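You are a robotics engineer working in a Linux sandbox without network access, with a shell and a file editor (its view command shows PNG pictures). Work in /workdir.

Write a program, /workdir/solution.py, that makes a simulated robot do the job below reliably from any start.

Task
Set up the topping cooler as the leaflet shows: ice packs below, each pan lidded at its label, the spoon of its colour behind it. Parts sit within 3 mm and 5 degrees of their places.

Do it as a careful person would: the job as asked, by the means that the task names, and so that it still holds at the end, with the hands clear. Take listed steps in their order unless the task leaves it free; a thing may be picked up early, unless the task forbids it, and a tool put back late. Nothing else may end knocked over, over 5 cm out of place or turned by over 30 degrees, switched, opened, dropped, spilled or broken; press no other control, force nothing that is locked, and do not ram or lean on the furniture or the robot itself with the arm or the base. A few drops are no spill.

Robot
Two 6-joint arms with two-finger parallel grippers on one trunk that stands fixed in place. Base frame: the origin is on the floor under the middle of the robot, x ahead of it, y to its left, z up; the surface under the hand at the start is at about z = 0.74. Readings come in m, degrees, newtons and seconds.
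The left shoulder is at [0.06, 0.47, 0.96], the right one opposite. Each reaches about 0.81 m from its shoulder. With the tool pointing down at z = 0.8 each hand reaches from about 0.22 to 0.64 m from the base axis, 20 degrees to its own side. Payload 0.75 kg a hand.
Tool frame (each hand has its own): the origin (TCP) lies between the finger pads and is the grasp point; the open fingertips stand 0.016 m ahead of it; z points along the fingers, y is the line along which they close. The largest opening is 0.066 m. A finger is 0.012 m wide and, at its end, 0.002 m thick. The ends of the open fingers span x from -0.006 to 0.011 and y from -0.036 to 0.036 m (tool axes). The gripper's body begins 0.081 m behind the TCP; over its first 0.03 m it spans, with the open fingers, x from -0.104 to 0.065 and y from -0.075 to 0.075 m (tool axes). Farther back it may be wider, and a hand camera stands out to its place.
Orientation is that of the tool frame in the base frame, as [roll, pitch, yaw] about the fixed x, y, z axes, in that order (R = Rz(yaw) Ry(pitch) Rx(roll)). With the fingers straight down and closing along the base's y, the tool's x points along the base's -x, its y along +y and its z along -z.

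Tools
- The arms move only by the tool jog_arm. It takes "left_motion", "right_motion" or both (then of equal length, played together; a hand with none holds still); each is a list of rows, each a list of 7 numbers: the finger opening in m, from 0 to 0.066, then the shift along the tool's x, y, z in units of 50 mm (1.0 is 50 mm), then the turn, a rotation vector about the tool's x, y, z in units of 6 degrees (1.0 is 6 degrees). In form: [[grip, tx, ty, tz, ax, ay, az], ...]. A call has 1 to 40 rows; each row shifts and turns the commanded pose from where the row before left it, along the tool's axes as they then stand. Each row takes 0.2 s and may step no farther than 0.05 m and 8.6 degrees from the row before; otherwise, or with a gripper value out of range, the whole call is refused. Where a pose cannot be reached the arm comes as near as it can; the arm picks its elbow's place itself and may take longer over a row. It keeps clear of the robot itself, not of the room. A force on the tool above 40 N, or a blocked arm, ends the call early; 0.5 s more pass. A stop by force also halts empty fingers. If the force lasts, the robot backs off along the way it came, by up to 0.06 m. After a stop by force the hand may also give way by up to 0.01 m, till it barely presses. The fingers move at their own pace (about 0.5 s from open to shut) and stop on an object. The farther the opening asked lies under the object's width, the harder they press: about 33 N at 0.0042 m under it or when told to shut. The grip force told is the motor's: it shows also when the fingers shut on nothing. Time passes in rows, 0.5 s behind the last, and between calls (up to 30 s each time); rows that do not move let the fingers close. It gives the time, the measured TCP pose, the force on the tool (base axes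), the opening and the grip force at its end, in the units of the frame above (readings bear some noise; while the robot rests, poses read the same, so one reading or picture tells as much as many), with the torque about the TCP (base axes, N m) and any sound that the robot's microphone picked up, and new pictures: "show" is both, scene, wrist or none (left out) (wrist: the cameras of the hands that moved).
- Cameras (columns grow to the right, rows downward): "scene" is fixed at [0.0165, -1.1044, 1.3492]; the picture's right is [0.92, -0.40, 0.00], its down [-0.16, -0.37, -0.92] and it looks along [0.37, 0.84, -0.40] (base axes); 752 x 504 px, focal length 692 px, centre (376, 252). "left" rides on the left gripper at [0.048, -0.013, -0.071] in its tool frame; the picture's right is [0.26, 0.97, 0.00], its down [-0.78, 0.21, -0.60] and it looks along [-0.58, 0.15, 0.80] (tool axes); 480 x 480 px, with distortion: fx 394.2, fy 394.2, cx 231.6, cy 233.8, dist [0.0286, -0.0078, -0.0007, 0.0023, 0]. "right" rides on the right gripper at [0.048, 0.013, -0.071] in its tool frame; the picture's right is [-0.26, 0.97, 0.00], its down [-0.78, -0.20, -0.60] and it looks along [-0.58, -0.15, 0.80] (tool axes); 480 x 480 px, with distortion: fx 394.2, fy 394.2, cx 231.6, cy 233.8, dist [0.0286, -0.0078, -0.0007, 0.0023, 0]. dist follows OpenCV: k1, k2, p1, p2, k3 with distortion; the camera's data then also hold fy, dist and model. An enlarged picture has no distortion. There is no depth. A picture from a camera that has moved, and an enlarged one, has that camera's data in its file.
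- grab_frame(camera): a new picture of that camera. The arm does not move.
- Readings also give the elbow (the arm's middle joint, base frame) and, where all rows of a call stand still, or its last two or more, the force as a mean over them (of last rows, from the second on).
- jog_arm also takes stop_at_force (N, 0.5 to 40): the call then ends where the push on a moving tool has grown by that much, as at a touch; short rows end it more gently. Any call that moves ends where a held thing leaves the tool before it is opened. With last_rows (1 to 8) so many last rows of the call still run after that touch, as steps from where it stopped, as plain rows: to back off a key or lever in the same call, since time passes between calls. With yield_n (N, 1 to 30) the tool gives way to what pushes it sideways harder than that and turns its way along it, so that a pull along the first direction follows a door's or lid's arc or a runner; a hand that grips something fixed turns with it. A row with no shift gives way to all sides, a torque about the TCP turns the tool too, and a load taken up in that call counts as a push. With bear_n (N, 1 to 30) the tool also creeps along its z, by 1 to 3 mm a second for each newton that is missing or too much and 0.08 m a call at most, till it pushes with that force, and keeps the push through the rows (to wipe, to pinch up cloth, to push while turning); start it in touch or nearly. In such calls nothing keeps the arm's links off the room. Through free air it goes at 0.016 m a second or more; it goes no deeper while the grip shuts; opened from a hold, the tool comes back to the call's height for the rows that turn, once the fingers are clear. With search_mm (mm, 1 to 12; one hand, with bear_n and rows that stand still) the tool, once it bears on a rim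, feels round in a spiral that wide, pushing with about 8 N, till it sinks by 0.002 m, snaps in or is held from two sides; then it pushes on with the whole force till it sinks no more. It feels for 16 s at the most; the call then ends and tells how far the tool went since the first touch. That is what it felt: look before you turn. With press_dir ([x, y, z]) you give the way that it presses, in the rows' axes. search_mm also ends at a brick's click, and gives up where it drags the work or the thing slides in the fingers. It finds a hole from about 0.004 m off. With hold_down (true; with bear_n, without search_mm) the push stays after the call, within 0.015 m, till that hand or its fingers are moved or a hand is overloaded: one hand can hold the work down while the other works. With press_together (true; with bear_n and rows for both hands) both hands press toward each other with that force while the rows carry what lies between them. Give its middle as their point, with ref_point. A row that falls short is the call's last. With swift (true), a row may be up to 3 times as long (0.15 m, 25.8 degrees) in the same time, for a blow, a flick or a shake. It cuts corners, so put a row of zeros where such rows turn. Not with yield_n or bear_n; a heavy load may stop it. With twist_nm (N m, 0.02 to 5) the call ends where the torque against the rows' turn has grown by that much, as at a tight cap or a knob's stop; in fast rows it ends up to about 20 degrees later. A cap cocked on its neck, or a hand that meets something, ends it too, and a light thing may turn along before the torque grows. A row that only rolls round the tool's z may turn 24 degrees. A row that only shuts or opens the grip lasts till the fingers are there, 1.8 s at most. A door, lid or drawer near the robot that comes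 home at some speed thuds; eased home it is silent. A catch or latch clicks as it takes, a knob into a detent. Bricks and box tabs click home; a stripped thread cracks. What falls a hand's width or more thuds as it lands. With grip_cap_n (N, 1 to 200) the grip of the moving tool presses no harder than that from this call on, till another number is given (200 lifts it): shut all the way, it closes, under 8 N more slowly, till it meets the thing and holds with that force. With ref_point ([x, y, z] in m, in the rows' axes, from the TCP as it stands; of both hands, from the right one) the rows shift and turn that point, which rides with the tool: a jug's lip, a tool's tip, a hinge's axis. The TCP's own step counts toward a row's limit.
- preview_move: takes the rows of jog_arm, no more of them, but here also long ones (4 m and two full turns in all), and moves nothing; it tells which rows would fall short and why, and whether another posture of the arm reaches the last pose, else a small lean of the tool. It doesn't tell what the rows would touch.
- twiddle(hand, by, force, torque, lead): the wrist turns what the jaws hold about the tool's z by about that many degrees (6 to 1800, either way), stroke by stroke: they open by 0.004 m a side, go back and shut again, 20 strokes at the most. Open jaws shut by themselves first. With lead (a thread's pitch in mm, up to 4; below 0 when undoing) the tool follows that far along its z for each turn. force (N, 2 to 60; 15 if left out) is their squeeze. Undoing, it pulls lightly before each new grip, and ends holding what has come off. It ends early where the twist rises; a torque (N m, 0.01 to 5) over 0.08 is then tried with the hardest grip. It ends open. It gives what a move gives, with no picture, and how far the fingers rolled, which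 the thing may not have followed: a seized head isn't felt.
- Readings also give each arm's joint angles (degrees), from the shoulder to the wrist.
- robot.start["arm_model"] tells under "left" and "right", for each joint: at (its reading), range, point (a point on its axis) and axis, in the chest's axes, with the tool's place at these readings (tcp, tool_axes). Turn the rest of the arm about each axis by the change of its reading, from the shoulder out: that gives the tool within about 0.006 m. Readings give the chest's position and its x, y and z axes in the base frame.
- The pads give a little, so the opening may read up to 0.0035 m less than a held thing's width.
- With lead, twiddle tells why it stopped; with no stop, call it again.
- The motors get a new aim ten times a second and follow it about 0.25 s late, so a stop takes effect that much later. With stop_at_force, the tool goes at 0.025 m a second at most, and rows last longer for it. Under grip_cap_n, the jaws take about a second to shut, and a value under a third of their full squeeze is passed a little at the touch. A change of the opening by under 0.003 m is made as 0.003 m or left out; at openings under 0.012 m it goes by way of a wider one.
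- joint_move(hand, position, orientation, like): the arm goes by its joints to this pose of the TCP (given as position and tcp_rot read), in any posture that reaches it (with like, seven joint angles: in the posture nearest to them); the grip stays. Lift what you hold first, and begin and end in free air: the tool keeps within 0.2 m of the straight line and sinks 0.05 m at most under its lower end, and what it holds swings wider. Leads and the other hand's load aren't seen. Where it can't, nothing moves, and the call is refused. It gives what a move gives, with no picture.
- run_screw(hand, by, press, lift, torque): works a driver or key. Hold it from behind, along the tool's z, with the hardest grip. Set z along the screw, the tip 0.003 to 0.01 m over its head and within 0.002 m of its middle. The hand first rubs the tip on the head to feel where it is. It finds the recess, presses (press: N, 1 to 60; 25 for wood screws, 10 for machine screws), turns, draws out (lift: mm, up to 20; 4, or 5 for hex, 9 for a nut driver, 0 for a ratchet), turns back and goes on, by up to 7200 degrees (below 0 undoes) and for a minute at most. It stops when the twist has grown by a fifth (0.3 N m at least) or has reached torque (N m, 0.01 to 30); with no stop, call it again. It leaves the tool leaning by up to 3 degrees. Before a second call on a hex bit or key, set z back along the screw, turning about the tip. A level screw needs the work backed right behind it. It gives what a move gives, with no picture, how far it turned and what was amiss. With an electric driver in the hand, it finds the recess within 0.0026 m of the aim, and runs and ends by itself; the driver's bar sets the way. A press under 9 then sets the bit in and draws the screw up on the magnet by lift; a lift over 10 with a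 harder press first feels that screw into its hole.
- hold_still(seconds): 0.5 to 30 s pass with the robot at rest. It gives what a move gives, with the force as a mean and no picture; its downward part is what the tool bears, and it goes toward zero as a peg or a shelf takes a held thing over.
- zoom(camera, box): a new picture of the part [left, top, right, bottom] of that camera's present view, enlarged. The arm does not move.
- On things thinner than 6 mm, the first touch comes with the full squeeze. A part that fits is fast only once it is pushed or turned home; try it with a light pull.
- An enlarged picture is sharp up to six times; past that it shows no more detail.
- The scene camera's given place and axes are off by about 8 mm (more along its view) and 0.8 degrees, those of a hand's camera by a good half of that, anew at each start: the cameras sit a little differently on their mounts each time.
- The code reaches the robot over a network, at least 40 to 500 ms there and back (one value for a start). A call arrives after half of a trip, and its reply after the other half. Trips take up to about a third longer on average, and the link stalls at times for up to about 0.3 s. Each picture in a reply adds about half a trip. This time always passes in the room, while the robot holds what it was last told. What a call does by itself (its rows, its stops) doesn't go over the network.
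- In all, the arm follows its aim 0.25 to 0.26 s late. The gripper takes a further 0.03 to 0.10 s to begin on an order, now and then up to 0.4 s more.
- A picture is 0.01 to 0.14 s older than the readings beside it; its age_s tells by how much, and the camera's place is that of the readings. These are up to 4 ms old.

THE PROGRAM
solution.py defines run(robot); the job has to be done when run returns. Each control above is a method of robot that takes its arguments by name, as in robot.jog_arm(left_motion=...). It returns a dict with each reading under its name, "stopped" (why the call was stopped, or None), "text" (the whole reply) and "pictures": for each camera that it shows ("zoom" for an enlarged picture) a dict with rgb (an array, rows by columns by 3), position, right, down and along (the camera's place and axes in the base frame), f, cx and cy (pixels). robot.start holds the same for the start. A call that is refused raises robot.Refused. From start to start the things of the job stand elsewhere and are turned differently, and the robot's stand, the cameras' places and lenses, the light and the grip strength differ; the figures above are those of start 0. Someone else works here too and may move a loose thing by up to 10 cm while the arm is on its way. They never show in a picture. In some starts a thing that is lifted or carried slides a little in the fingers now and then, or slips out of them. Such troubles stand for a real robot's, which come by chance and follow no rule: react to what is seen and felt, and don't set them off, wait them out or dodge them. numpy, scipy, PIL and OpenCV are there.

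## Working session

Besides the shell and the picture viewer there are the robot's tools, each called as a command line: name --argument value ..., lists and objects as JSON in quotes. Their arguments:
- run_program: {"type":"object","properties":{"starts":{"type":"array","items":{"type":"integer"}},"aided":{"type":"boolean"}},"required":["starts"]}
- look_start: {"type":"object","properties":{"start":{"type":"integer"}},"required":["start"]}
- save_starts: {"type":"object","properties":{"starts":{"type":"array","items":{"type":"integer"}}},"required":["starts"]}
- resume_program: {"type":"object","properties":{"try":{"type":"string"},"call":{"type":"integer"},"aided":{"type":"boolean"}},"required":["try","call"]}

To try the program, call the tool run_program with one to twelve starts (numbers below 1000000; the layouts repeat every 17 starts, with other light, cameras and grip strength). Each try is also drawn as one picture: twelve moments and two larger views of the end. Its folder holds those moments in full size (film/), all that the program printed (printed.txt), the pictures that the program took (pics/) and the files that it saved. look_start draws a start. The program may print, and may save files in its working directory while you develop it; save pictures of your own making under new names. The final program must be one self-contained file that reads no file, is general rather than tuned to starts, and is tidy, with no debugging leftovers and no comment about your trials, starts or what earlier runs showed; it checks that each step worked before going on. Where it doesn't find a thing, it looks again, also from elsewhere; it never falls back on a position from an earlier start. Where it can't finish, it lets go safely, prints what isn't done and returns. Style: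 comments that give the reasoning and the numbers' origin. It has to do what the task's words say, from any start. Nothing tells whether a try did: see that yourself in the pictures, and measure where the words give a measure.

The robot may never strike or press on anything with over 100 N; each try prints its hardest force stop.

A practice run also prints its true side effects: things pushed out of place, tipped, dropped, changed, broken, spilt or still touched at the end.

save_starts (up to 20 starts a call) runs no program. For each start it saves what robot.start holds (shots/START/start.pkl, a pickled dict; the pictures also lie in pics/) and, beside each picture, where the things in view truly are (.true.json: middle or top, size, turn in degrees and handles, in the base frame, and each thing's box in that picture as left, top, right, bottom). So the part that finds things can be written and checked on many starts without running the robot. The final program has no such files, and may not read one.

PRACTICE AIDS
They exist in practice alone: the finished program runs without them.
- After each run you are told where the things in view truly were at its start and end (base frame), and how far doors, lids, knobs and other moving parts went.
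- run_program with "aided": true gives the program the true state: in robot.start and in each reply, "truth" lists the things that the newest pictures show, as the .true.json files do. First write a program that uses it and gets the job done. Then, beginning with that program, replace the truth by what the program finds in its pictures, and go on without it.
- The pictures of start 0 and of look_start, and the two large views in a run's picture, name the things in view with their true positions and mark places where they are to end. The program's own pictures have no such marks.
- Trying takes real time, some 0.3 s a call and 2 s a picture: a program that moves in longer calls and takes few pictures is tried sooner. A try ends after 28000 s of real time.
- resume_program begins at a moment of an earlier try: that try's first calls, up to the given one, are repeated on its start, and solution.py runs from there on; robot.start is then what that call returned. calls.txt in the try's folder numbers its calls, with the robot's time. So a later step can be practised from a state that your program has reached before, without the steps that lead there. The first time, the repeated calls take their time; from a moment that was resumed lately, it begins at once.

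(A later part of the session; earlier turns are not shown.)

```bash
cd /workdir && cat build.sh && wc -l src/*.py && ls dev | head -80 && ls runs | tail -12
```

```text
#!/bin/bash
cd /workdir; if [ -n "$1" ]; then cat src/p[1-9]*.py dev/hooks.py dev/$1.py > solution.py; else cat src/p[1-9]*.py > solution.py; fi
   147 src/p1_geometry.py
   225 src/p2_shapes.py
    79 src/p3_belief.py
   169 src/p4_vision.py
   218 src/p5_arm.py
   399 src/p6_world.py
   318 src/p7_search.py
   275 src/p8_plan.py
   279 src/p9a_hands.py
   380 src/p9b_job.py
  2489 total
bad.sh
base.py
cal.pkl
cases.pkl
e1.py
e10.py
e11.py
e12.py
e13.py
e2.py
e3.py
e4.py
e5.py
e6.py
e7.py
e8.py
e9.py
err5.pkl
fails.pkl
fails0.pkl
farframes.pkl
hooks.py
lib.py
m0.png
m1.png
m12.png
m2.png
m3.png
mc.py
mc1.py
mc2.py
mc3.py
mc4.py
models.py
mont.py
moves.py
o.pkl
o1.txt
o2.txt
off.py
plot.py
sum.sh
t1.py
t10.py
t11.py
t12.py
t13.py
t14.py
t15.py
t16.py
t17.py
t18.py
t19.py
t2.py
t20.py
t21.py
t22.py
t23.py
t24.py
t25.py
t26.py
t27.py
t28.py
t29.py
t3.py
t30.py
t31.py
t32.py
t33.py
t34.py
t35.py
t36.py
t37.py
t38.py
t39.py
t4.py
t40.py
t41.py
t42.py
t43.py
027_start17
027_start18
027_start19
027_start23
027_start25
027_start26
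028_start26
029_start19
030_start26
031_start19
032_start19
033_start23
```

```bash
cd /workdir && cat src/p9b_job.py
```

```text
# ---------------------------------------------------------------------------- the job

LIMIT = 2.9     # mm; the task allows 3
RADIUS = 0.145  # from the cooler's middle to its corners
LEANING = 2.1 * MM      # a spoon leans back against its slot, which puts its middle this far off


def match_colours(shares):
    """The order of the three colours that suits three sightings best; None if one is unclear."""
    if None in shares:
        return None
    order = max(itertools.permutations(COLOURS), key=lambda o: sum(s[c] for s, c in zip(shares, o)))
    return order if all(s[c] > 0.3 for s, c in zip(shares, order)) else None


def cheapest(drags):
    """Stance and end of the cheapest of some (cost, stance, end); None for both if there is none."""
    return min(drags, key=lambda d: d[0], default=(0, None, None))[1:]


class Job:
    def __init__(self, robot):
        self.world = World(robot)
        self.faults = (Trouble, robot.Refused, ValueError, np.linalg.LinAlgError)
        self.cooler, self.views = None, []
        self.seats, self.under = {}, {}     # for each part, in order: its seat, and the parts it covers

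    # ---- getting to know the counter

    def look_again(self, attempt):
        """New pictures of the whole counter, from other places with each attempt."""
        world, self.views = self.world, []
        for arm in world.arms.values():
            if not arm.load:
                world.home(world.other(arm))
                self.views += look_round(world, arm, (0, 0.06, -0.05)[attempt])
                if self.seats and self.cooler.found():
                    self.views += look_down(world, arm, self.cooler)
                world.home(arm)

    def insist(self, what, find):
        """The result of find() on the pictures at hand, or else on new ones."""
        for attempt in (1, 2, None):
            found = find()
            if found:
                return found
            if attempt is None:
                raise Trouble(f'{what() if callable(what) else what} cannot be found')
            self.look_again(attempt)

    def search(self, thing, views):
        return locate(self.world, views, thing, on_counter(self.world, views, thing))

    def calibrate(self):
        """Calibrate cameras and arms on the cooler, anew if it does not stand still meanwhile."""
        world = self.world
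        self.cooler = cooler = world.add('cooler', None, NOWHERE, sigmas(1, 1))
        blank = world.belief.snapshot()
        for attempt in range(3):
            world.belief.restore(blank)
            first = world.picture('scene')
            self.look_again(attempt)
            if not all(calibrate_mount(world, arm, self.views) for arm in world.arms.values()):
                continue
            ignorant = world.belief.snapshot()
            # Till the arms are calibrated, their pictures disagree by centimetres.
            if not any(self.search(cooler, [v for v in self.views if v.camera == name]) for name in world.arms):
                continue
            close = []
            for arm in world.arms.values():
                close += look_at_cooler(world, arm, cooler)
                world.home(arm)
            if (calibrate_arms(world, cooler, self.views + close, ignorant)
                    and all(measure(world, [from_aside(world, cooler, width)], cooler, np.zeros(6)) for width in (0.7, 0.3))
                    and measure(world, [first], cooler, np.zeros(6)) is not False):
                return close
        raise Trouble('the arms cannot be calibrated on the cooler')

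    def discover(self):
        """Find the leaflet and the loose things.  What is found no longer confuses the search for
        the rest, so each set of pictures is gone through twice."""
        wanted = ([('leaflet', None), ('frame', None)] + [('pan', colour) for colour in COLOURS]
                  + [('ice pack', None)] * 2 + [('stand', None)] + [('lid', None)] * 3)
        missing = [self.world.add(kind, colour, NOWHERE, sigmas(1, 1)) for kind, colour in wanted]

        def find():
            for _ in range(2):
                missing[:] = [thing for thing in missing if not self.search(thing, self.views)]
            return not missing
        self.insist(lambda: ', '.join(f'the {thing.name}' for thing in missing), find)

    def find_spoons(self, stand):
        """The spoons stand in the three slots of their stand, 5 mm up, and lean back by 5 degrees."""
        world = self.world
        if np.cos(yaw_of(stand.pose())) < 0:    # the stand looks the same from both sides; the spoons face the robot
            world.hand_over(stand, None, standing(1, 0.5), stand.pose() @ HALF_TURN)
        slots = [stand.pose() @ pose(np.array([x - 1.7, 0, 5]) * MM, rot_y(5 * DEG)) for x in (-45, 0, 45)]
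        handle = np.array([(0, y, z) for y in (-2, 0, 2) for z in range(60, 125, 6)]) * MM
        colours = self.insist("the spoons' colours", lambda: match_colours(
            [colour_at(world, self.views, apply(T, handle)) for T in slots]))
        for colour, T in zip(colours, slots):
            world.hand_over(world.add('spoon', colour, T, sigmas(1, 1)), stand, sigmas(1, 1.5))

    def survey(self):
        """Find everything, read the labels, and give each part its seat."""
        world, close = self.world, self.calibrate()
        self.discover()
        self.find_spoons(world.all('stand')[0])
        world.ceiling = TABLE

        # The coloured bands lie 12 mm over and under a label's middle.
        places = (-PITCH, 0, PITCH)
        bands = [np.array([(-90.7, y + k, z) for k in range(-28, 29, 7) for z in (33, 57)]) * MM for y in places]
        labels = self.insist("the labels' colours", lambda: match_colours(
            [colour_at(world, self.views + close, apply(self.cooler.pose(), band)) for band in bands]))

        def row(kind, x, ys, z, yaw=0):
            # Of parts that are all alike the nearest go first, which clears the way to the others.
            things = sorted(world.all(kind), key=lambda t: labels.index(t.colour) if t.colour else t.pose()[0, 3])
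            self.seats.update({t: pose(np.array([x, y, z]) * MM, rot_z(yaw * DEG)) for t, y in zip(things, ys)})
            return things

        packs = row('ice pack', WELL, (-58, 58), FLOOR, 90)
        frame, = row('frame', WELL, (0,), LEDGE, 90)
        pans = row('pan', WELL, places, LEDGE - 22)
        lids = row('lid', WELL, places, LEDGE + 32)
        row('spoon', SLOTS, places, SLOT_FLOOR)
        self.under = {frame: packs, **{pan: [frame] for pan in pans}, **{lid: [pan] for lid, pan in zip(lids, pans)}}

    # ---- when something goes wrong

    def back_off(self):
        """Bring hands that are down among the things straight up, and give stopped arms a known command."""
        world = self.world
        for arm in world.arms.values():
            for _ in range(4):
                above = shifted(arm.tool(), UP * 0.025)
                q = arm.ik(above, arm.bend())
                room = world.room(arm, arm.true_joints(), world.obstacles(), world.keep_off(world.other(arm)))
                if room > 0.012 or q is None or not arm.allowed(q, arm.SPARE / 2):
                    break
                world.slide(arm, above)
            if not arm.synced:
                world.synchronise(arm)

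    def guesses(self, thing, last):
        """Where a lost thing may be.  A part may also have fallen on its seat, back into its slot, or
        on top of something."""
        world = self.world
        found = on_counter(world, self.views, thing)
        if thing not in self.seats:
            return [(last, standing(3, 2))] + found
        views = self.views + [from_aside(world, self.cooler, 0.4)]
        for T in (last, thing.taken_from, self.cooler.pose() @ self.seats[thing]):
            shares = colour_at(world, views, apply(T, coloured_points(thing)), thing)
            if shares and shares[colour_of(thing)] > 0.5:
                found.append((T, sigmas(2, 3)))
        return found + tumbled(world, views, thing, last[:3, 3])

    def find_again(self, thing):
        world, last = self.world, thing.pose()
        world.hand_over(thing, None, sigmas(1, 1), NOWHERE)
        thing.proof *= 0.96     # it may be the light that is poor
        world.ceiling = world.CEILING
        self.look_again(0)
        self.insist(f'the {thing.name}', lambda: locate(world, self.views, thing, self.guesses(thing, last)))
        world.ceiling = TABLE
        if thing.kind == 'stand' and thing.pose()[:3, 0] @ last[:3, 0] < 0:
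            world.hand_over(thing, None, standing(1, 0.5), thing.pose() @ HALF_TURN)
        for holder in [self.cooler] + world.all('stand') if thing in self.seats else ():
            over = apply(inv(holder.pose()) @ thing.pose(), thing.shape.middle) - holder.shape.middle
            if (np.abs(over) < holder.shape.bounds[1] - holder.shape.middle)[:2].all():
                world.hand_over(thing, holder, sigmas(0.5, 0.7))

    def recover(self, trouble):
        """Get clear and find what is lost.  That may run into trouble of its own."""
        lost = []
        for _ in range(4):
            print(f'{trouble}; trying again')
            if isinstance(trouble, Lost) and trouble.thing not in lost:
                lost.append(trouble.thing)
            try:
                self.back_off()
                while lost:
                    self.find_again(lost[0])
                    lost.pop(0)
                return
            except Trouble as further:
                trouble = further
        raise trouble

    def finish(self):
        """Set down what a hand holds, and park both."""
        world = self.world
        for arm in world.arms.values():
            for _ in range(3):
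                try:
                    self.back_off()
                    if arm.load:
                        world.ceiling = TABLE
                        put(world, arm.load, Planner(world, arm.load, []).plan([], 0).give)
                    world.home(arm)
                    break
                except self.faults as trouble:
                    print(trouble)

    # ---- the cooler

    def awkwardness(self, place):
        """What the hardest spoon would cost to put in, with the cooler at that place and otherwise complete."""
        worst = 0
        for spoon in self.world.all('spoon'):
            planner = Planner(self.world, spoon, [])
            planner.obstacles = [(t.shape, inv(place @ T)) for t, T in [(self.cooler, np.eye(4)), *self.seats.items()]
                                 if t is not spoon]
            gives = planner.gives(releases('spoon', place @ self.seats[spoon]), planner.grips)
            # Out of reach, the nearer to a shoulder the better.
            far = min(np.linalg.norm((place @ self.seats[spoon])[:3, 3] - arm.shoulder) for arm in self.world.arms.values())
            worst = max(worst, min([s.cost + s.grip.cost for s in gives], default=50 * far))
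        return worst

    def better_move(self):
        """The shift and turn of the cooler that is most worth its while, also if only 4/5 of it is made.
        It stays well inside the 50 mm and 30 degrees that the task allows."""
        C, best, planner = self.cooler.pose(), np.zeros(6), Planner(self.world, self.cooler, [])
        bound = self.awkwardness(C)
        for length, angle, yaw in itertools.product((0.02, 0.028, 0.036), (0, -25, 25, -50, 50), range(-21, 22, 7)):
            move = np.r_[-length * rot_z(angle * DEG)[:, 0], 0, 0, yaw * DEG]
            cost = 0.5 + 60 * length + abs(yaw) / 10
            if cost + 1.5 < bound and planner.slides_freely(C @ twist(move)):       # no spoon costs less than 1.5
                cost += max(self.awkwardness(C @ twist(move * share)) for share in (0.8, 1))
                if cost < bound:
                    bound, best = cost, move
        return best

    def pulls(self, move, setbacks):
        """(cost, stance, pose at the end) for the pulls that do most of a move of the cooler.

        It slides on its corners, RADIUS from its middle, so a pull turns it by lever x shift / RADIUS^2.
        """
        planner, wanted = Planner(self.world, self.cooler, setbacks), move[[0, 1, 5]] * (1, 1, RADIUS)
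        for stance in planner.takes(1000):
            x, y = apply(stance.grip.tool, TIPS)[:2] / RADIUS
            locked = unit((y, -x, 1))       # the way that it cannot be moved by this grip
            made = wanted - locked * (locked @ wanted)
            end = stance.thing @ twist(np.r_[made[:2], 0, 0, 0, made[2] / RADIUS])
            if np.linalg.norm(made) > 5 * MM and planner.keeps_hold(stance, end) and planner.slides_freely(end):
                yield abs(locked @ wanted) / (3 * MM) + stance.cost, stance, end

    def draw_near(self):
        """The spoon slots lie at the very end of the arms' reach, or beyond it, where the arms are
        limp.  So the empty cooler is drawn a little nearer if that helps much."""
        world, cooler, setbacks = self.world, self.cooler, []
        place = cooler.pose() @ twist(self.better_move())
        enough = self.awkwardness(place) + 0.7
        for _ in range(8):
            move = between(cooler.pose(), place)
            if np.linalg.norm(move[:2]) < 9 * MM and abs(move[5]) < 6 * DEG and self.awkwardness(cooler.pose()) < enough:
                return
            stance, end = cheapest(self.pulls(move, setbacks))
            if stance is None:
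                return
            try:
                if drag(world, cooler, stance, end):
                    inspect(world, stance.arm, cooler)
            except Trouble as trouble:
                setbacks.append((stance.joints, 4))
                self.recover(trouble)
                if apart(place, cooler.pose())[0] > 0.05:       # someone has put it elsewhere
                    place = cooler.pose() @ twist(self.better_move())
                    enough = self.awkwardness(place) + 0.7

    # ---- the parts

    def offset(self, thing):
        """How far a part's middle is off its place, in the cooler's axes, and by how much the part is turned."""
        T, seat, middle = inv(self.cooler.pose()) @ thing.pose(), self.seats[thing], thing.shape.middle
        turns = (np.eye(4),) if thing.kind == 'spoon' else (np.eye(4), HALF_TURN)
        return apply(T, middle) - apply(seat, middle), min(apart(seat @ turn, T)[1] for turn in turns)

    def base(self, thing):
        """A lid has to suit both the cooler and its pan, so this is how far its pan is off."""
        return self.offset(self.under[thing][0])[0] * (1, 1, 0) if thing.kind == 'lid' else np.zeros(3)

    def seated(self, thing, limit):
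        """Is a part within that many mm and 4.5 degrees?  Up to 1.5 mm of height are the cameras' error."""
        way, angle = self.offset(thing)
        way[2] = max(abs(way[2]) - 1.5 * MM, 0)
        if thing.kind == 'spoon' and abs(way[0] - LEANING) < 1.2 * MM:
            way[0] = LEANING
        distance = max(np.linalg.norm(way), np.linalg.norm(way - self.base(thing)))
        return thing.holder is self.cooler and distance < limit * MM and angle < 4.5 * DEG

    def bring(self, thing):
        """Take a part and put it down, as often as it takes to have it on its seat.

        Of the task's 3 mm, one is at first kept for the measurement's error and for nudges by later
        parts.  Less for a spoon, which has to lean 2 mm back against its slot.
        """
        world, seat, setbacks = self.world, self.seats[thing], []
        limit, failures = 2.4 if thing.kind == 'spoon' else 1.8, 0
        for attempt in range(40):
            if self.seated(thing, min(limit, LIMIT)):
                return
            if not thing.in_hand():
                failures = 0
                if thing.holder is None and self.wanting()[0] is not thing:
                    return      # an earlier part has been knocked off its seat
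            # A part that is wedged, or twice does not go in, is set aside and taken anew.
            aside = failures > 1 or wedged(thing)
            targets = [] if aside else releases(thing.kind, self.cooler.pose() @ shifted(seat, self.base(thing) / 2))
            planner = Planner(world, thing, setbacks)
            leg = planner.plan(targets, patience=5 + attempt)
            if leg:
                stance = leg.give if thing.in_hand() else leg.take
            else:
                stance, end = cheapest(planner.fetches())
                if stance is None or sum(cost for _, cost in setbacks) > 20:
                    raise Trouble(f'no hand can take the {thing.name}')
            try:
                if not leg:
                    if drag(world, thing, stance, end):
                        setbacks.append((stance.joints, 4))
                        look_at_part(world, stance.arm, thing, 1)
                elif not thing.in_hand():
                    take(world, thing, stance)
                elif leg.final:
                    put(world, thing, stance, self.cooler, seat)
                    setbacks.append((stance.joints, 0.5))
                    limit += 0.25
                    inspect(world, stance.arm, self.cooler, thing)
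                else:
                    put(world, thing, stance)
                    look_at_part(world, stance.arm, thing, 1)
                    if failures > 1:
                        inspect(world, stance.arm, self.cooler)
            except Trouble as trouble:
                setbacks.append((stance.joints, 1 if isinstance(trouble, Lost) else 4))
                failures += 1
                self.recover(trouble)
        raise Trouble(f'the {thing.name} could not be seated')

    def unfinished(self):
        return [thing for thing in self.seats if not self.seated(thing, LIMIT)]

    def wanting(self):
        """The parts, in their order, that are off their seats and that nothing covers yet."""
        covered = [t for top, under in self.under.items() if top.holder is self.cooler for t in under]
        return [thing for thing in self.unfinished() if thing not in covered or thing.holder is not self.cooler]

    def work(self):
        """Bring each part in its turn, and again if it is pushed off while nothing covers it yet.
        When all are in, each hand has a last look."""
        world, inspectors = self.world, []
        self.draw_near()
        for _ in range(3 * len(self.seats)):
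            if self.wanting():
                self.bring(self.wanting()[0])
                inspectors = list(world.arms.values())
            elif inspectors:
                arm = inspectors.pop()
                try:
                    world.home(world.other(arm))
                    inspect(world, arm, self.cooler)
                except Trouble as trouble:
                    self.recover(trouble)


def run(robot):
    job = Job(robot)
    try:
        job.survey()
        job.work()
    except job.faults as trouble:
        print(f'Giving up: {trouble}')
    job.finish()
    if not job.seats:
        print('Not done: nothing has been put into the cooler')
    elif job.unfinished():
        print('Not done, as they are not in their places:', ', '.join(thing.name for thing in job.unfinished()))
```

```bash
cd /workdir && cat src/p8_plan.py
```

```text
# ---------------------------------------------------------------------------- planning

# tool: its pose in the thing's frame; width: of what it grips; opening: to come and go with.
Grip = namedtuple('Grip', 'tool width opening cost')
# A way to have the fingers on a thing that is at a pose.
Stance = namedtuple('Stance', 'cost arm grip thing joints')
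# A part's way in one hand: to its seat (final), or to a spot on the counter.
Leg = namedtuple('Leg', 'cost take give final')
TIPS = np.array([2.25, 0, 16]) * MM     # the point between the fingertips, in tool axes
SLACK = 8 * MM                          # how much the fingers open to let go
LOOK, NEAR = 0.055, 0.024               # heights over a grip for the first and the last look
TOPPLING = pose((-65 * MM, 0, 0), rot_y(17 * DEG))      # a spoon with its weight 20 mm behind its tip
ON_END = pose(np.array([-29, 0, 47.5]) * MM, rot_y(79 * DEG))       # a pan on the edges of collar and bottom
# Other ways to let go on a spot, and their cost, as no one grip turns a fallen part upright.  A spoon
# that is held from behind is stood on its tip and left to fall on its back, or else is first laid
# where it can be taken better.  A pan that lay on its side is stood on its end.
DETOURS = {'spoon': [(TOPPLING, 10), (LYING @ HALF_TURN, 25)], 'pan': [(ON_END, 25), (ON_END @ HALF_TURN, 25)]}


def make_grips(x, y, z, heading, width, opening, cost=0.0, steepest=60, deeper=0):
    """Grips with the fingertips' lowest corner at (x, y, z) mm, in all tilts and from both ends."""
    grips = []
    for turn, tilt in itertools.product((0, 180), range(-steepest, steepest + 1, 10)):
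        R = lean((heading + turn) * DEG, tilt * DEG)
        tip = np.array([x, y, z + 5 * abs(np.sin(tilt * DEG))]) + deeper * R[:, 2]      # the tips are 10 mm wide
        grips.append(Grip(pose(tip * MM - R @ TIPS, R), width * MM, opening * MM, cost))
    return grips


def askew(grip):
    """(tool pose, cost) turned or rolled about the fingertips.  A last resort, as the part then has
    to square up with the closing pads, which it does the less readily the wider it is."""
    tip, level = apply(grip.tool, TIPS), np.cross(grip.tool[:3, 1], UP)
    for roll, yaw in itertools.product((0, 8, -8), (0, 12, -12, 24, -24)):
        turn = pose(tip + UP * abs(roll) * DEG * grip.opening / 2, rot_z(yaw * DEG) @ rot(level * roll * DEG))
        yield turn @ pose(-tip) @ grip.tool, (abs(roll) / 3 + (yaw / 8) ** 2) * grip.width / 0.014


# Grips cost more the farther they are from a part's middle, as it may then turn in the fingers.
GRIPS = {
    # By the front wall or a side wall, with the tips 3 mm over the ledge inside it.
    'cooler': [g for y in range(-90, 91, 30) for g in make_grips(WELL - 72, y, LEDGE + 3, 90, 9, 28)]
              + [g for x in (-40, 0, 40) for y in (-127, 127) for g in make_grips(WELL + x, y, LEDGE + 3, 0, 9, 28)],
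    # The tips stay 3 mm over the cooler's ribs.
    'ice pack': [g for x in range(-36, 37, 12) for g in make_grips(x, 0, 9, 0, 54, 66, (x / 20) ** 2)],
    # By a cross bar; a rail serves only to fetch a frame that lies far away.
    'frame': [g for x in (-39.5, 39.5) for y in (-36, -24, -12, 0, 12, 24, 36)
              for g in make_grips(x, y, 3.5, 90, 28.2, 42, (y / 24) ** 2)]
             + [g for y in (-58.2, 58.2) for g in make_grips(0, y, 3.5, 0, 13.6, 30, 4)],
    # By the collar, with the tips 8 mm over the frame.
    'pan': [g for x in (-14, 0, 14) for g in make_grips(x, 0, 42, 0, 58, 66, (x / 14) ** 2)],
    # By the knob's sides or ends.
    'lid': [g for x in (-6, 0, 6) for g in make_grips(x, 0, 13.5, 0, 14, 34, (x / 12) ** 2)]
           + make_grips(0, 0, 13.5, 90, 32, 50, 1.5),
    # By the handle's end, the tips ending just past its axis so that it can also be laid on the counter.
    # With the camera right over it, too little of it shows.
    'spoon': [g._replace(cost=g.cost + 4 * max(1 - abs(apply(g.tool, (0.048, 0, -0.071))[0]) / 0.04, 0))
              for z in (114, 102) for g in make_grips(0, 0, z, 0, 13.4, 36, (114 - z) / 12, 70, 1.5)],
}
LYING_GRIPS = {
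    # A spoon on either face: anywhere across its handle, with the tips 2 mm over the counter.
    'spoon': [g._replace(tool=face @ inv(LYING) @ g.tool) for face in (np.eye(4), HALF_TURN) for x in (-5, 20, 50)
              for g in make_grips(x, 0, 2, 0, 12.8, 28, 4, 50)],
    # A pan on either side: across its rim and its bottom.
    'pan': [g._replace(tool=pose(UP * 30 * MM, rot((side * np.pi / 2, 0, 0))) @ g.tool) for side in (-1, 1)
            for g in make_grips(0, 0, 11, 0, 60, 66, 4)],
}
# Too far from the middle to lift a part by, but good for dragging it.
END_GRIPS = {
    'ice pack': [g for x in (-45, 45) for g in make_grips(x, 0, 6, 0, 54, 66)],
    'frame': [g for x in (-95, -70, 70, 95) for y in (-58.2, 58.2) for g in make_grips(x, y, 3.5, 0, 13.6, 28)]
             + [g for x in (-112.2, 112.2) for y in (-42, -30, 30, 42) for g in make_grips(x, y, 3.5, 90, 15.6, 30)],
    'pan': [g for x in (-44, -28, 28, 44) for g in make_grips(x, 0, 42, 0, 58, 66)],
    'lid': [g for x in (-44, 44) for g in make_grips(x, 0, 2.5, 0, 58, 66)],
}
# Heights of a part over its seat, mm: for a look, just over its guides, and for letting go.  The
# height is kept to 2 mm only, and a part that touches its seat can no longer be lined up.
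ENTRY = {'ice pack': (66, 10, 2), 'frame': (34, 17, 2), 'pan': (52, 37, 2), 'lid': (26, 9, 3), 'spoon': (74, 60, 1.2)}


def releases(kind, seat):
    """(pose, cost) at which a part may be let go so that it ends on its seat, cheapest first.

    Far seats are out of reach unless the hand is higher, or leans farther toward the robot, than
    a square grip allows.  So an ice pack may be set down on one edge or corner, and a spoon may be
    turned a little in its slot and left to slide the last of the way.
    """
    found = [(seat, 0), (seat @ HALF_TURN, 0)]
    if kind == 'spoon':
        found = [(shifted(seat @ pose(rotation=rot_z(yaw * DEG) @ rot_y(2 * DEG)), UP * high * MM), high / 2 + abs(yaw))
                 for high in (0, 5, 10) for yaw in (0, 3, -3, 6, -6)]
    if kind == 'ice pack':
        found = []
        for roll, pitch in itertools.product((0, 4, -4, 8, -8), (0, 5, -5, 10, -10, 15, -15)):
            corner = pose(np.array([np.sign(pitch) * 48.5, -np.sign(roll) * 23, 4]) * MM)   # inside its rounding
            T = seat @ corner @ pose(rotation=rot((roll * DEG, 0, 0)) @ rot_y(pitch * DEG)) @ inv(corner)
            found += [(T @ turn, abs(roll) / 2 + abs(pitch) / 3) for turn in (np.eye(4), HALF_TURN)]
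    return sorted(found, key=lambda f: f[1])


def strain(arm, q):
    """What speaks against a posture: a stretched arm is limp, a straight wrist unsteady, a joint
    near its end leaves no room to correct, and a camera that looks level sees little."""
    read = (q - arm.offset.value) / DEG
    spare = np.minimum(read - arm.LOW / DEG, arm.HIGH / DEG - read)
    T = arm.fk(q)
    return (max(55 - read[2], 0) ** 2 / 250 + max(30 - abs(read[4]), 0) ** 2 / 200
            + (np.maximum(12 - spare[3:], 0) ** 2).sum() / 100 + 3 * (1 + T[2, 2])
            + 2 * (1 + (T @ arm.mount.value)[2, 2]) + 0.5 * (q[4] < 0))


class Planner:
    """Chooses hand, grip and, if no one grip serves for taking and placing, a spot in between.

    setbacks are (posture, cost) of earlier tries with this part, which are not repeated lightly.
    """

    def __init__(self, world, thing, setbacks):
        self.world, self.thing, self.setbacks = world, thing, setbacks
        self.obstacles = world.obstacles([thing])
        self.rest = LYING if thing.kind == 'spoon' else np.eye(4)
        self.grips = self.either_hand(GRIPS[thing.kind])

    def either_hand(self, grips):
        return list(itertools.product(self.world.arms.values(), grips))

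    def stances(self, T, grips, rise, extra=0.0, ways=lambda grip: [(grip.tool, 0)]):
        """The reachable stances at a pose of the thing, cheapest first; clearance is not yet checked."""
        found = []
        for arm, grip in grips:
            for tool, cost in ways(grip):
                tool = T @ tool
                if tool[2, 2] > -0.3 or np.linalg.norm(arm.wrist(tool)) > 0.6:
                    continue
                for bend in (1, -1):
                    q = arm.reach(tool, bend)
                    above = None if q is None else arm.reach(shifted(tool, UP * rise), bend)
                    if above is not None and np.abs(above - q).max() < 60 * DEG:
                        shunned = sum(c for p, c in self.setbacks if np.abs(p - q).max() < 8 * DEG)
                        effort = (strain(arm, q) + strain(arm, above)) / 2
                        found.append(Stance(extra + cost + shunned + effort, arm, grip, T, q))
        return sorted(found, key=lambda s: s.cost + s.grip.cost)

    def cleared(self, stance, taking):
        """The stance with the cost of narrow gaps added, or None if the hand would touch something."""
        grip = stance.grip
        points, margin = stance.arm.body(stance.joints, grip.opening if taking else min(grip.width + SLACK, OPEN))
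        gap = self.world.distances(points, self.obstacles, 0.015)
        if grip is stance.arm.grip:
            gap += 2 * MM       # the margins were for the errors of taking, which are known by now
        else:                   # the open fingers are close to the thing itself by design
            gap = np.minimum(gap, self.world.distances(points, [(self.thing.shape, inv(stance.thing))]) + 1.5 * MM)
        gap -= margin
        tips, rest = gap[margin < 0.2 * MM].min(), gap[margin >= 0.2 * MM].min()
        if min(tips, rest) < 0.4 * MM:
            return None
        return stance._replace(cost=stance.cost + (max(2.5 * MM - tips, 0) + max(4 * MM - rest, 0)) / (2 * MM))

    def best(self, stances, taking, count=200):
        return list(itertools.islice(filter(None, (self.cleared(s, taking) for s in stances)), count))

    def holds(self, grips, count=200):
        """The stances with these grips on the thing where it is; askew only if none is square."""
        T = self.thing.pose()
        return (self.best(self.stances(T, grips, LOOK), True, count)
                or self.best(self.stances(T, grips, LOOK, ways=askew), True, count))

    def takes(self, count=200):
        """The stances to begin with: for a held part the present one, with the grip as it truly is."""
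        T = self.thing.pose()
        if self.thing.in_hand():
            arm = self.thing.holder
            arm.grip = arm.grip._replace(tool=inv(self.thing.estimate.value), cost=0)
            return [Stance(0, arm, arm.grip, T, arm.true_joints())]
        more = LYING_GRIPS.get(self.thing.kind, []) if T[2, 2] < 0.7 else []
        return self.holds(self.grips + self.either_hand(more), count)

    def slides_freely(self, end):
        """Is there 5 mm of room round the thing, or as much as it has now, on its way to that pose?"""
        T = self.thing.pose()
        gaps = [self.world.distances(apply(T @ twist(between(T, end) * share), self.thing.shape.skin),
                                     self.obstacles, floor=False).min() for share in (0, 1 / 3, 2 / 3, 1)]
        return min(gaps) > min(5 * MM, gaps[0] - MM)

    def keeps_hold(self, stance, end):
        """Can the hand go along with the thing to that pose, and rise there?"""
        tool = inv(stance.thing) @ stance.arm.fk(stance.joints)
        ends = self.stances(end, [(stance.arm, stance.grip)], LOOK, ways=lambda _: [(tool, 0)])
        return any(self.world.line(stance.arm, stance.joints, s.joints) for s in self.best(ends, True))

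    def fetches(self):
        """(cost, stance, pose at the end) for dragging a part to where it can be taken."""
        stances = self.holds(self.either_hand(END_GRIPS.get(self.thing.kind, [])), 6)
        for length, angle in itertools.product((0.05, 0.09), range(0, 360, 30)):
            end = shifted(self.thing.pose(), length * rot_z(angle * DEG)[:, 0])
            stance = next((s for s in stances if self.keeps_hold(s, end)), None)
            if stance and end[0, 3] > 0.28 and self.slides_freely(end):
                # If it cannot be taken there either, the nearer to the shoulder the better.
                then = [s.cost for s in self.best(self.stances(end, self.grips, LOOK), True, 1)]
                far = 50 * np.linalg.norm(end[:3, 3] - stance.arm.shoulder)
                yield stance.cost + 20 * length + min(then, default=far), stance, end

    def gives(self, targets, grips):
        """The stances at the (pose, cost) targets; dear targets count only if the cheap ones will not do."""
        found = []
        for T, cost in targets:
            if cost < min([s.cost + s.grip.cost for s in found], default=np.inf):
                found += self.best(self.stances(T, grips, ENTRY[self.thing.kind][0] * MM, cost), False)
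        return found

    def pair(self, takes, gives, final):
        """The cheapest leg with one hand and grip.  A pan must stay level on it, and no part
        should swing about as the wrist bends over."""
        legs = [Leg(a.cost + b.cost + a.grip.cost + np.abs(a.joints - b.joints).max() / 4
                    + 4 * (a.joints[4] * b.joints[4] < 0), a, b, final)
                for a in takes for b in gives if a.arm is b.arm and a.grip is b.grip]
        for leg in sorted(legs, key=lambda leg: leg.cost):
            if self.thing.kind != 'pan' or self.world.line(leg.take.arm, leg.take.joints, leg.give.joints):
                return leg
        return None

    def spots(self):
        """Free spots on the counter in front of the robot, with 20 mm all round."""
        for y, x in itertools.product((0, 0.06, -0.06, 0.12, -0.12, 0.2, -0.2, 0.3, -0.3, 0.4), (0.3, 0.35, 0.4, 0.46)):
            for yaw in range(0, 360, 30):
                spot = on_table(x, y, yaw * DEG)
                points = apply(spot @ self.rest, self.thing.shape.skin)
                # The counter's near edge is at x = 0.15 to 0.2.
                if points[:, 0].min() > 0.23 and self.world.distances(points, self.obstacles, floor=False).min() > 0.02:
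                    yield spot

    def at_spot(self, T, known, taking):
        """The best stances at a spot with the hands and grips of the known ones."""
        grips = list({(s.arm.name, id(s.grip)): (s.arm, s.grip) for s in known}.values())
        return self.best(self.stances(T, grips, LOOK), taking, 4)

    @staticmethod
    def varied(stances, rest):
        """The best few for each hand, of those whose grip also suits the thing at that rest on the counter."""
        def steep(s):
            return (rest @ s.grip.tool)[2, 2]

        ranked = sorted([s for s in stances if steep(s) < -0.3], key=lambda s: s.cost + s.grip.cost + 3 * steep(s))
        return [s for name in ('left', 'right') for s in [s for s in ranked if s.arm.name == name][:10]]

    def plan(self, targets, patience):
        """The next leg: to one of the targets or, if that saves more than 'patience', by way of a spot.
        None if no hand can take the part as it lies."""
        takes, gives = self.takes(), self.gives(targets, self.grips)
        if not takes:
            return None
        if targets and not gives:
            raise Trouble(f'no hand gets to the place of the {self.thing.name}')
        own = self.gives(targets, [(takes[0].arm, takes[0].grip)]) if self.thing.in_hand() else gives
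        best = self.pair(takes, own, True)
        bound = best.cost - patience if best else np.inf
        gives = self.varied(gives, self.rest)
        for drop, extra in [(self.rest, 0)] + DETOURS.get(self.thing.kind, []):
            firsts = self.varied(takes, drop)
            first_least, second_least = (min([s.cost + s.grip.cost for s in group], default=50) for group in (firsts, gives))
            for spot in self.spots():
                if bound < first_least + extra + second_least + 2.5:    # no two legs can be much cheaper
                    break
                first = self.pair(firsts, self.at_spot(spot @ drop, firsts, False), False)
                if first and first.cost + extra + second_least < bound:
                    # If no second leg exists, a spot near the middle at least brings the part within reach.
                    second = self.pair(self.at_spot(spot @ self.rest, gives, True), gives, True)
                    cost = first.cost + extra + (second.cost if second else 50 + 50 * abs(spot[1, 3]))
                    if cost < bound:
                        bound, best = cost, first
        if best is None:
            raise Trouble(f'there is no place to set down the {self.thing.name}')
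        return best
```

```bash
cd /workdir && cat src/p9a_hands.py
```

```text
# ---------------------------------------------------------------------------- measuring parts

# How a part may lie off its grip, along and about the tool's axes: the flat pads square it up, but
# it can swing about the line between them, and slide along them.
GRIPPED = sigmas(np.array([1.5, 0.4, 1.5]), np.array([1.0, 3, 1.0]))
SLID = sigmas(np.array([6, 0.6, 6]), np.array([1.5, 9, 1.5]))
SWUNG = sigmas(np.array([8, 2, 8]), np.array([5, 20, 5]))


def measure(world, views, thing, *doubts, limp=None):
    """Measure a thing afresh, granting it the first of the doubts, or a later one if that fits
    clearly better.  They hold about the fingertips if it is held, else in level axes.  With the
    later ones, the arm 'limp' may also be farther off than usual.  The first view may settle on
    the wrong one of two close edges, so the views are tried in both orders.

    False, with nothing changed, if it does not show there; None if too little of it is in sight to tell.
    """
    before, needed, outcome, hidden = world.belief.snapshot(), thing.proof, None, True
    about = (inv(thing.estimate.value) @ pose(TIPS * 0.6) if thing.in_hand()
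             else pose(rotation=thing.pose()[:3, :3].T))
    for doubt, order in itertools.product(doubts, (1, -1)[:len(views)]):
        world.belief.forget(thing.estimate, doubt, about, keep=1)
        if limp and doubt is not doubts[0]:
            world.belief.forget(limp.sway, 3 * Arm.SWAY, keep=1)
        fits = [fit for fit in (world.fit(view, thing, learn=True) for view in views[::order]) if fit]
        hidden = hidden and all(fit.count < 40 for fit in fits)
        if any(fit.support > SUPPORT[thing.kind] for fit in fits):
            counts, supports = np.array([(fit.count, fit.support) for fit in fits]).T
            score = np.average(supports, weights=np.sqrt(counts))
            if score > needed:
                # With more freedom some more edges are met by chance, the more so the fewer there are.
                needed, outcome = score + 0.03 + 0.4 / np.sqrt(counts.sum()), world.belief.snapshot()
        world.belief.restore(before)
        if needed > 0.75:       # nothing will fit clearly better
            break
    world.belief.restore(outcome or before)
    return True if outcome else None if hidden else False


def apart(A, B):
    """Distance and angle between two poses."""
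    step = between(A, B)
    return np.linalg.norm(step[:3]), np.linalg.norm(step[3:])


def from_aside(world, thing, width=0.24):
    return world.picture('scene', apply(thing.pose(), thing.shape.middle), width)


def look_at_holder(world, views, holder, but=None):
    """Measure the cooler or the stand, which is loose too, and the parts that are in it."""
    doubts = standing(0.3, 0.08), standing(0.3, 0.08), standing(4, 2)
    if measure(world, views[::-1], holder, *doubts, limp=world.arms[views[0].camera]) is False:
        raise Lost(holder)
    for part in world.things:
        if part.holder is holder and part is not but:
            measure(world, views[:1], part, sigmas(np.array([0.2, 0.2, 0]), np.array([0, 0, 0.1])))


def doubts_in_holder(thing, share):
    """A part on its seat can only shift and turn, a spoon also lean; a part off its seat may lie anyhow."""
    level = sigmas(np.array([1.5, 1.5, 0.1]), np.array([0.1, 0.1, 2]))
    return (sigmas(1.5, 2) if thing.kind == 'spoon' else level) * share, sigmas(2, 3), sigmas(4, 8)


def look_at_part(world, arm, thing, share):
    """Measure a thing that is not held, after what it stands in.

    From close by the hand sees only a few of the cooler's many parallel edges, so there the scene
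    camera has to look too.
    """
    views, doubts = [world.picture(arm.name)], (standing(2, 2) * share, standing(7, 7))
    if (thing.holder or thing).kind == 'cooler':
        views.append(from_aside(world, thing))
    if thing.holder:
        look_at_holder(world, views, thing.holder, thing)
        doubts = doubts_in_holder(thing, share)
    seen = measure(world, views, thing, *doubts)
    if seen is False or (seen is None and not thing.holder):
        raise Lost(thing)


def look_at_load(world, arm, share, cooler=None):
    """Measure the part in the fingers, and with it the cooler, so that the arm's errors cancel.
    False if the part does not show there."""
    thing, views = arm.load, [world.picture(arm.name)]
    if cooler:
        views.append(from_aside(world, thing))
        look_at_holder(world, views, cooler)
    seen = measure(world, views, thing, GRIPPED * share, SLID / 2, SLID, limp=arm)
    return seen is not False or bool(measure(world, views, thing, SWUNG))


def inspect(world, arm, cooler, latest=None):
    """Measure the parts in the cooler; the latest must show.  The scene camera looks along the
    cooler, so a hand looks from above or, to see if the spoons lean sideways, from the front."""
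    parts = sorted((t for t in world.things if t.holder is cooler), key=lambda t: -t.rank)
    views = look_down(world, arm, cooler, 0.18 * any(part.kind == 'spoon' for part in parts)) or [world.picture(arm.name)]
    views.insert(0, from_aside(world, cooler, 0.27))
    if not measure(world, views, cooler, standing(1, 0.3), standing(4, 2)):
        raise Lost(cooler)
    for part in parts:
        if part is latest:
            if not measure(world, views, part, *doubts_in_holder(part, 1)):
                raise Lost(part)
        elif part.kind not in ('lid', 'spoon'):
            measure(world, views, part, doubts_in_holder(part, 0.3)[0])
        elif measure(world, views, part, *doubts_in_holder(part, 0.3)) is False:
            raise Lost(part)    # these lie on top, where a falling part may knock them off


# ---------------------------------------------------------------------------- taking and placing

def descend(world, arm, over, start, end):
    """Go down from one height to another in stages, lest the hand stray or lean on something."""
    for height in np.linspace(start, end, int((start - end) / (13 * MM)) + 2)[1:]:
        if world.settle(arm, over(height), 1.6 * MM, 3) > 4 * MM and world.settle(arm, over(height), 3 * MM, 2) > 4 * MM:
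            raise Blocked(f'something is in the way of the {arm.name} hand')


def squared(T, grip, tool):
    """The pose that a part at T takes as the flat pads close on it: square to them, and centred."""
    middle, across = apply(T @ grip.tool, TIPS), tool[:3, 1]
    turn = np.cross((T @ grip.tool)[:3, 1], across)
    centring = across * ((tool[:3, 3] - middle) @ across)
    return pose(middle + centring, rot(unit(turn) * np.arcsin(np.linalg.norm(turn)))) @ shifted(T, -middle)


def grasp(world, thing, stance):
    """Shut the fingers on a thing.  False, with the hand over its place, if it is not as the plan had it."""
    arm, grip = stance.arm, stance.grip
    approach = inv(stance.thing) @ arm.fk(stance.joints)

    def over(height):
        return shifted(thing.pose() @ approach, UP * height)

    def as_planned(share):
        look_at_part(world, arm, thing, share)
        distance, angle = apart(stance.thing, thing.pose())
        return distance < 6 * MM and angle < 6 * DEG

    world.home(world.other(arm))
    world.set_fingers(arm, grip.opening)
    world.travel(arm, arm.ik(over(LOOK), np.sign(stance.joints[4])))
    if not as_planned(1):
        return False
    world.settle(arm, over(NEAR), 2 * MM, 4)
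    if not as_planned(0.4):
        return False
    world.settle(arm, over(NEAR), 1.6 * MM, 4)
    descend(world, arm, over, NEAR, 0)
    if not as_planned(0.4):
        rise(world, arm)
        return False
    world.settle(arm, over(0), 1.6 * MM, 3)
    world.set_fingers(arm, 0)
    # The pads give by up to 3.5 mm; a part that is gripped askew reads wider.
    if not grip.width - 6 * MM < arm.opening < (grip.width + grip.opening) / 2:
        world.set_fingers(arm, grip.opening)
        raise Lost(thing, 'was missed by the fingers')
    return True


def rise(world, arm):
    """Take the open fingers up, slowly while they are still beside what they held."""
    start = arm.tool()
    world.slide(arm, shifted(start, UP * NEAR), 8 * MM)
    world.slide(arm, shifted(start, UP * LOOK))


def drag(world, thing, stance, place):
    """Slide a thing over the counter to another place.  False if it is not as the plan had it."""
    if not grasp(world, thing, stance):
        return False
    arm, bias = stance.arm, stance.arm.bias
    T, start = thing.pose(), arm.tool()
    end = place @ inv(stance.thing) @ start
    try:
        world.slide(arm, end, 3 * MM)
        world.settle(arm, end, 4 * MM, 9)
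        # The arm is sprung by the pull; left so, it would jerk as the fingers open.
        arm.bias, arm.sense = bias, np.zeros(6)
        world.follow(arm, [arm.true_joints()])
    finally:
        arm.bias, T = bias, arm.tool() @ inv(start) @ T
        world.hand_over(thing, None, standing(3, 3), on_table(*T[:2, 3], yaw_of(T)))
        world.set_fingers(arm, stance.grip.opening)
    rise(world, arm)
    return True


def take(world, thing, stance):
    """Pick a part up, if it is as the plan had it."""
    arm, grip = stance.arm, stance.grip
    if not grasp(world, thing, stance):
        return
    T, tool, lift = thing.pose(), arm.tool(), ENTRY[thing.kind][0] * MM if thing.holder else 0.03
    world.hand_over(thing, arm, sigmas(0.3, 0.3), squared(T, grip, tool))
    arm.grip = grip._replace()
    world.slide(arm, shifted(tool, UP * lift))
    if not look_at_load(world, arm, 1):
        thing.estimate.value = inv(tool) @ T        # it may be wedged just as it lay
        look_at_load(world, arm, 1)


def wedged(thing):
    """Is a held part more than 8 degrees off square?  The pads then hold it by its corners only."""
    return thing.in_hand() and np.abs(thing.estimate.value[1, :2]).max() < np.cos(8 * DEG)


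def let_go(world, arm, holder):
    """Open the fingers, as wide as there is room, and rise clear."""
    obstacles, kind, grip = world.obstacles(), arm.load.kind, arm.grip
    world.hand_over(arm.load, holder, sigmas(0.5, 0.5))
    roomy = world.distances(arm.body(arm.true_joints(), grip.opening)[0], obstacles, floor=False).min() > 3 * MM
    if kind == 'spoon' and holder:
        # It stands on a round tip, and only friction on the slot's back rim keeps it from tipping
        # sideways.  So the fingers first guide it, with 1.2 mm of play, till it has sunk against that.
        world.set_fingers(arm, grip.width + 2.4 * MM)
        world.robot.hold_still(seconds=1)
    world.set_fingers(arm, grip.opening if roomy else grip.width + SLACK)
    rise(world, arm)


def sunk(thing, rest):
    """Where a part that is let go comes to lie: as high and as level as at 'rest'."""
    T, middle = thing.pose(), thing.shape.middle
    turn = T[:3, :3] @ rest[:3, :3].T
    R = rot_z(np.arctan2(turn[1, 0], turn[0, 0])) @ rest[:3, :3]
    return pose(np.r_[apply(T, middle)[:2], apply(rest, middle)[2]] - R @ middle, R)


def put(world, thing, stance, cooler=None, seat=None):
    """Set a held part down: on its seat in the cooler, or else on the counter."""
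    arm = thing.holder
    local = inv(cooler.pose()) @ stance.thing if cooler else None

    def goal():
        return cooler.pose() @ local if cooler else stance.thing

    def over(height):
        # A spoon's tip is at its front face; it is aimed 2 mm back, toward the slot's middle.
        back = np.clip((height - 0.04) / 0.015, 0, 1) * 2 * MM * (thing.kind == 'spoon')
        return shifted(goal() @ pose((back, 0, 0)), UP * height) @ inv(thing.estimate.value)

    def look(share):
        if not look_at_load(world, arm, share, cooler) and cooler:
            thing.proof *= 0.98     # it may be the light that is poor
            raise Trouble(f'the {thing.name} does not show in the fingers')

    high, low, hover = np.array(ENTRY[thing.kind] if cooler else (30, 12, 1.2)) * MM
    world.home(world.other(arm))
    world.travel(arm, arm.ik(over(high), np.sign(stance.joints[4])))
    look(0.4)
    if cooler:
        world.settle(arm, over((high + low) / 2), 2 * MM, 4)
        world.settle(arm, over(low), 1.5 * MM, 4)
        look(0.2)
    world.settle(arm, over(low), (1.2 if cooler else 2) * MM, 12)
    # What is learnt while the part may rub on its guides does not hold for the way back.
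    bias = arm.bias
    try:
        descend(world, arm, over, low, hover)
        for _ in range(3 if cooler else 0):
            world.settle(arm, over(hover), 1.0 * MM, 5)
            look(0.2)
            if world.settle(arm, over(hover), 1.3 * MM, 0) < 1.3 * MM:
                break
    except Blocked:
        if cooler:      # else the part has met the counter early, and may as well be let go
            raise
    finally:
        arm.bias = bias
    rest = goal() if cooler is None else cooler.pose() @ seat
    rest = sunk(thing, rest @ pose(rotation=rot_y(2 * DEG)) if cooler and thing.kind == 'spoon' else rest)
    let_go(world, arm, cooler)
    world.hand_over(thing, cooler, sigmas(0.3, 0.2), rest)
```

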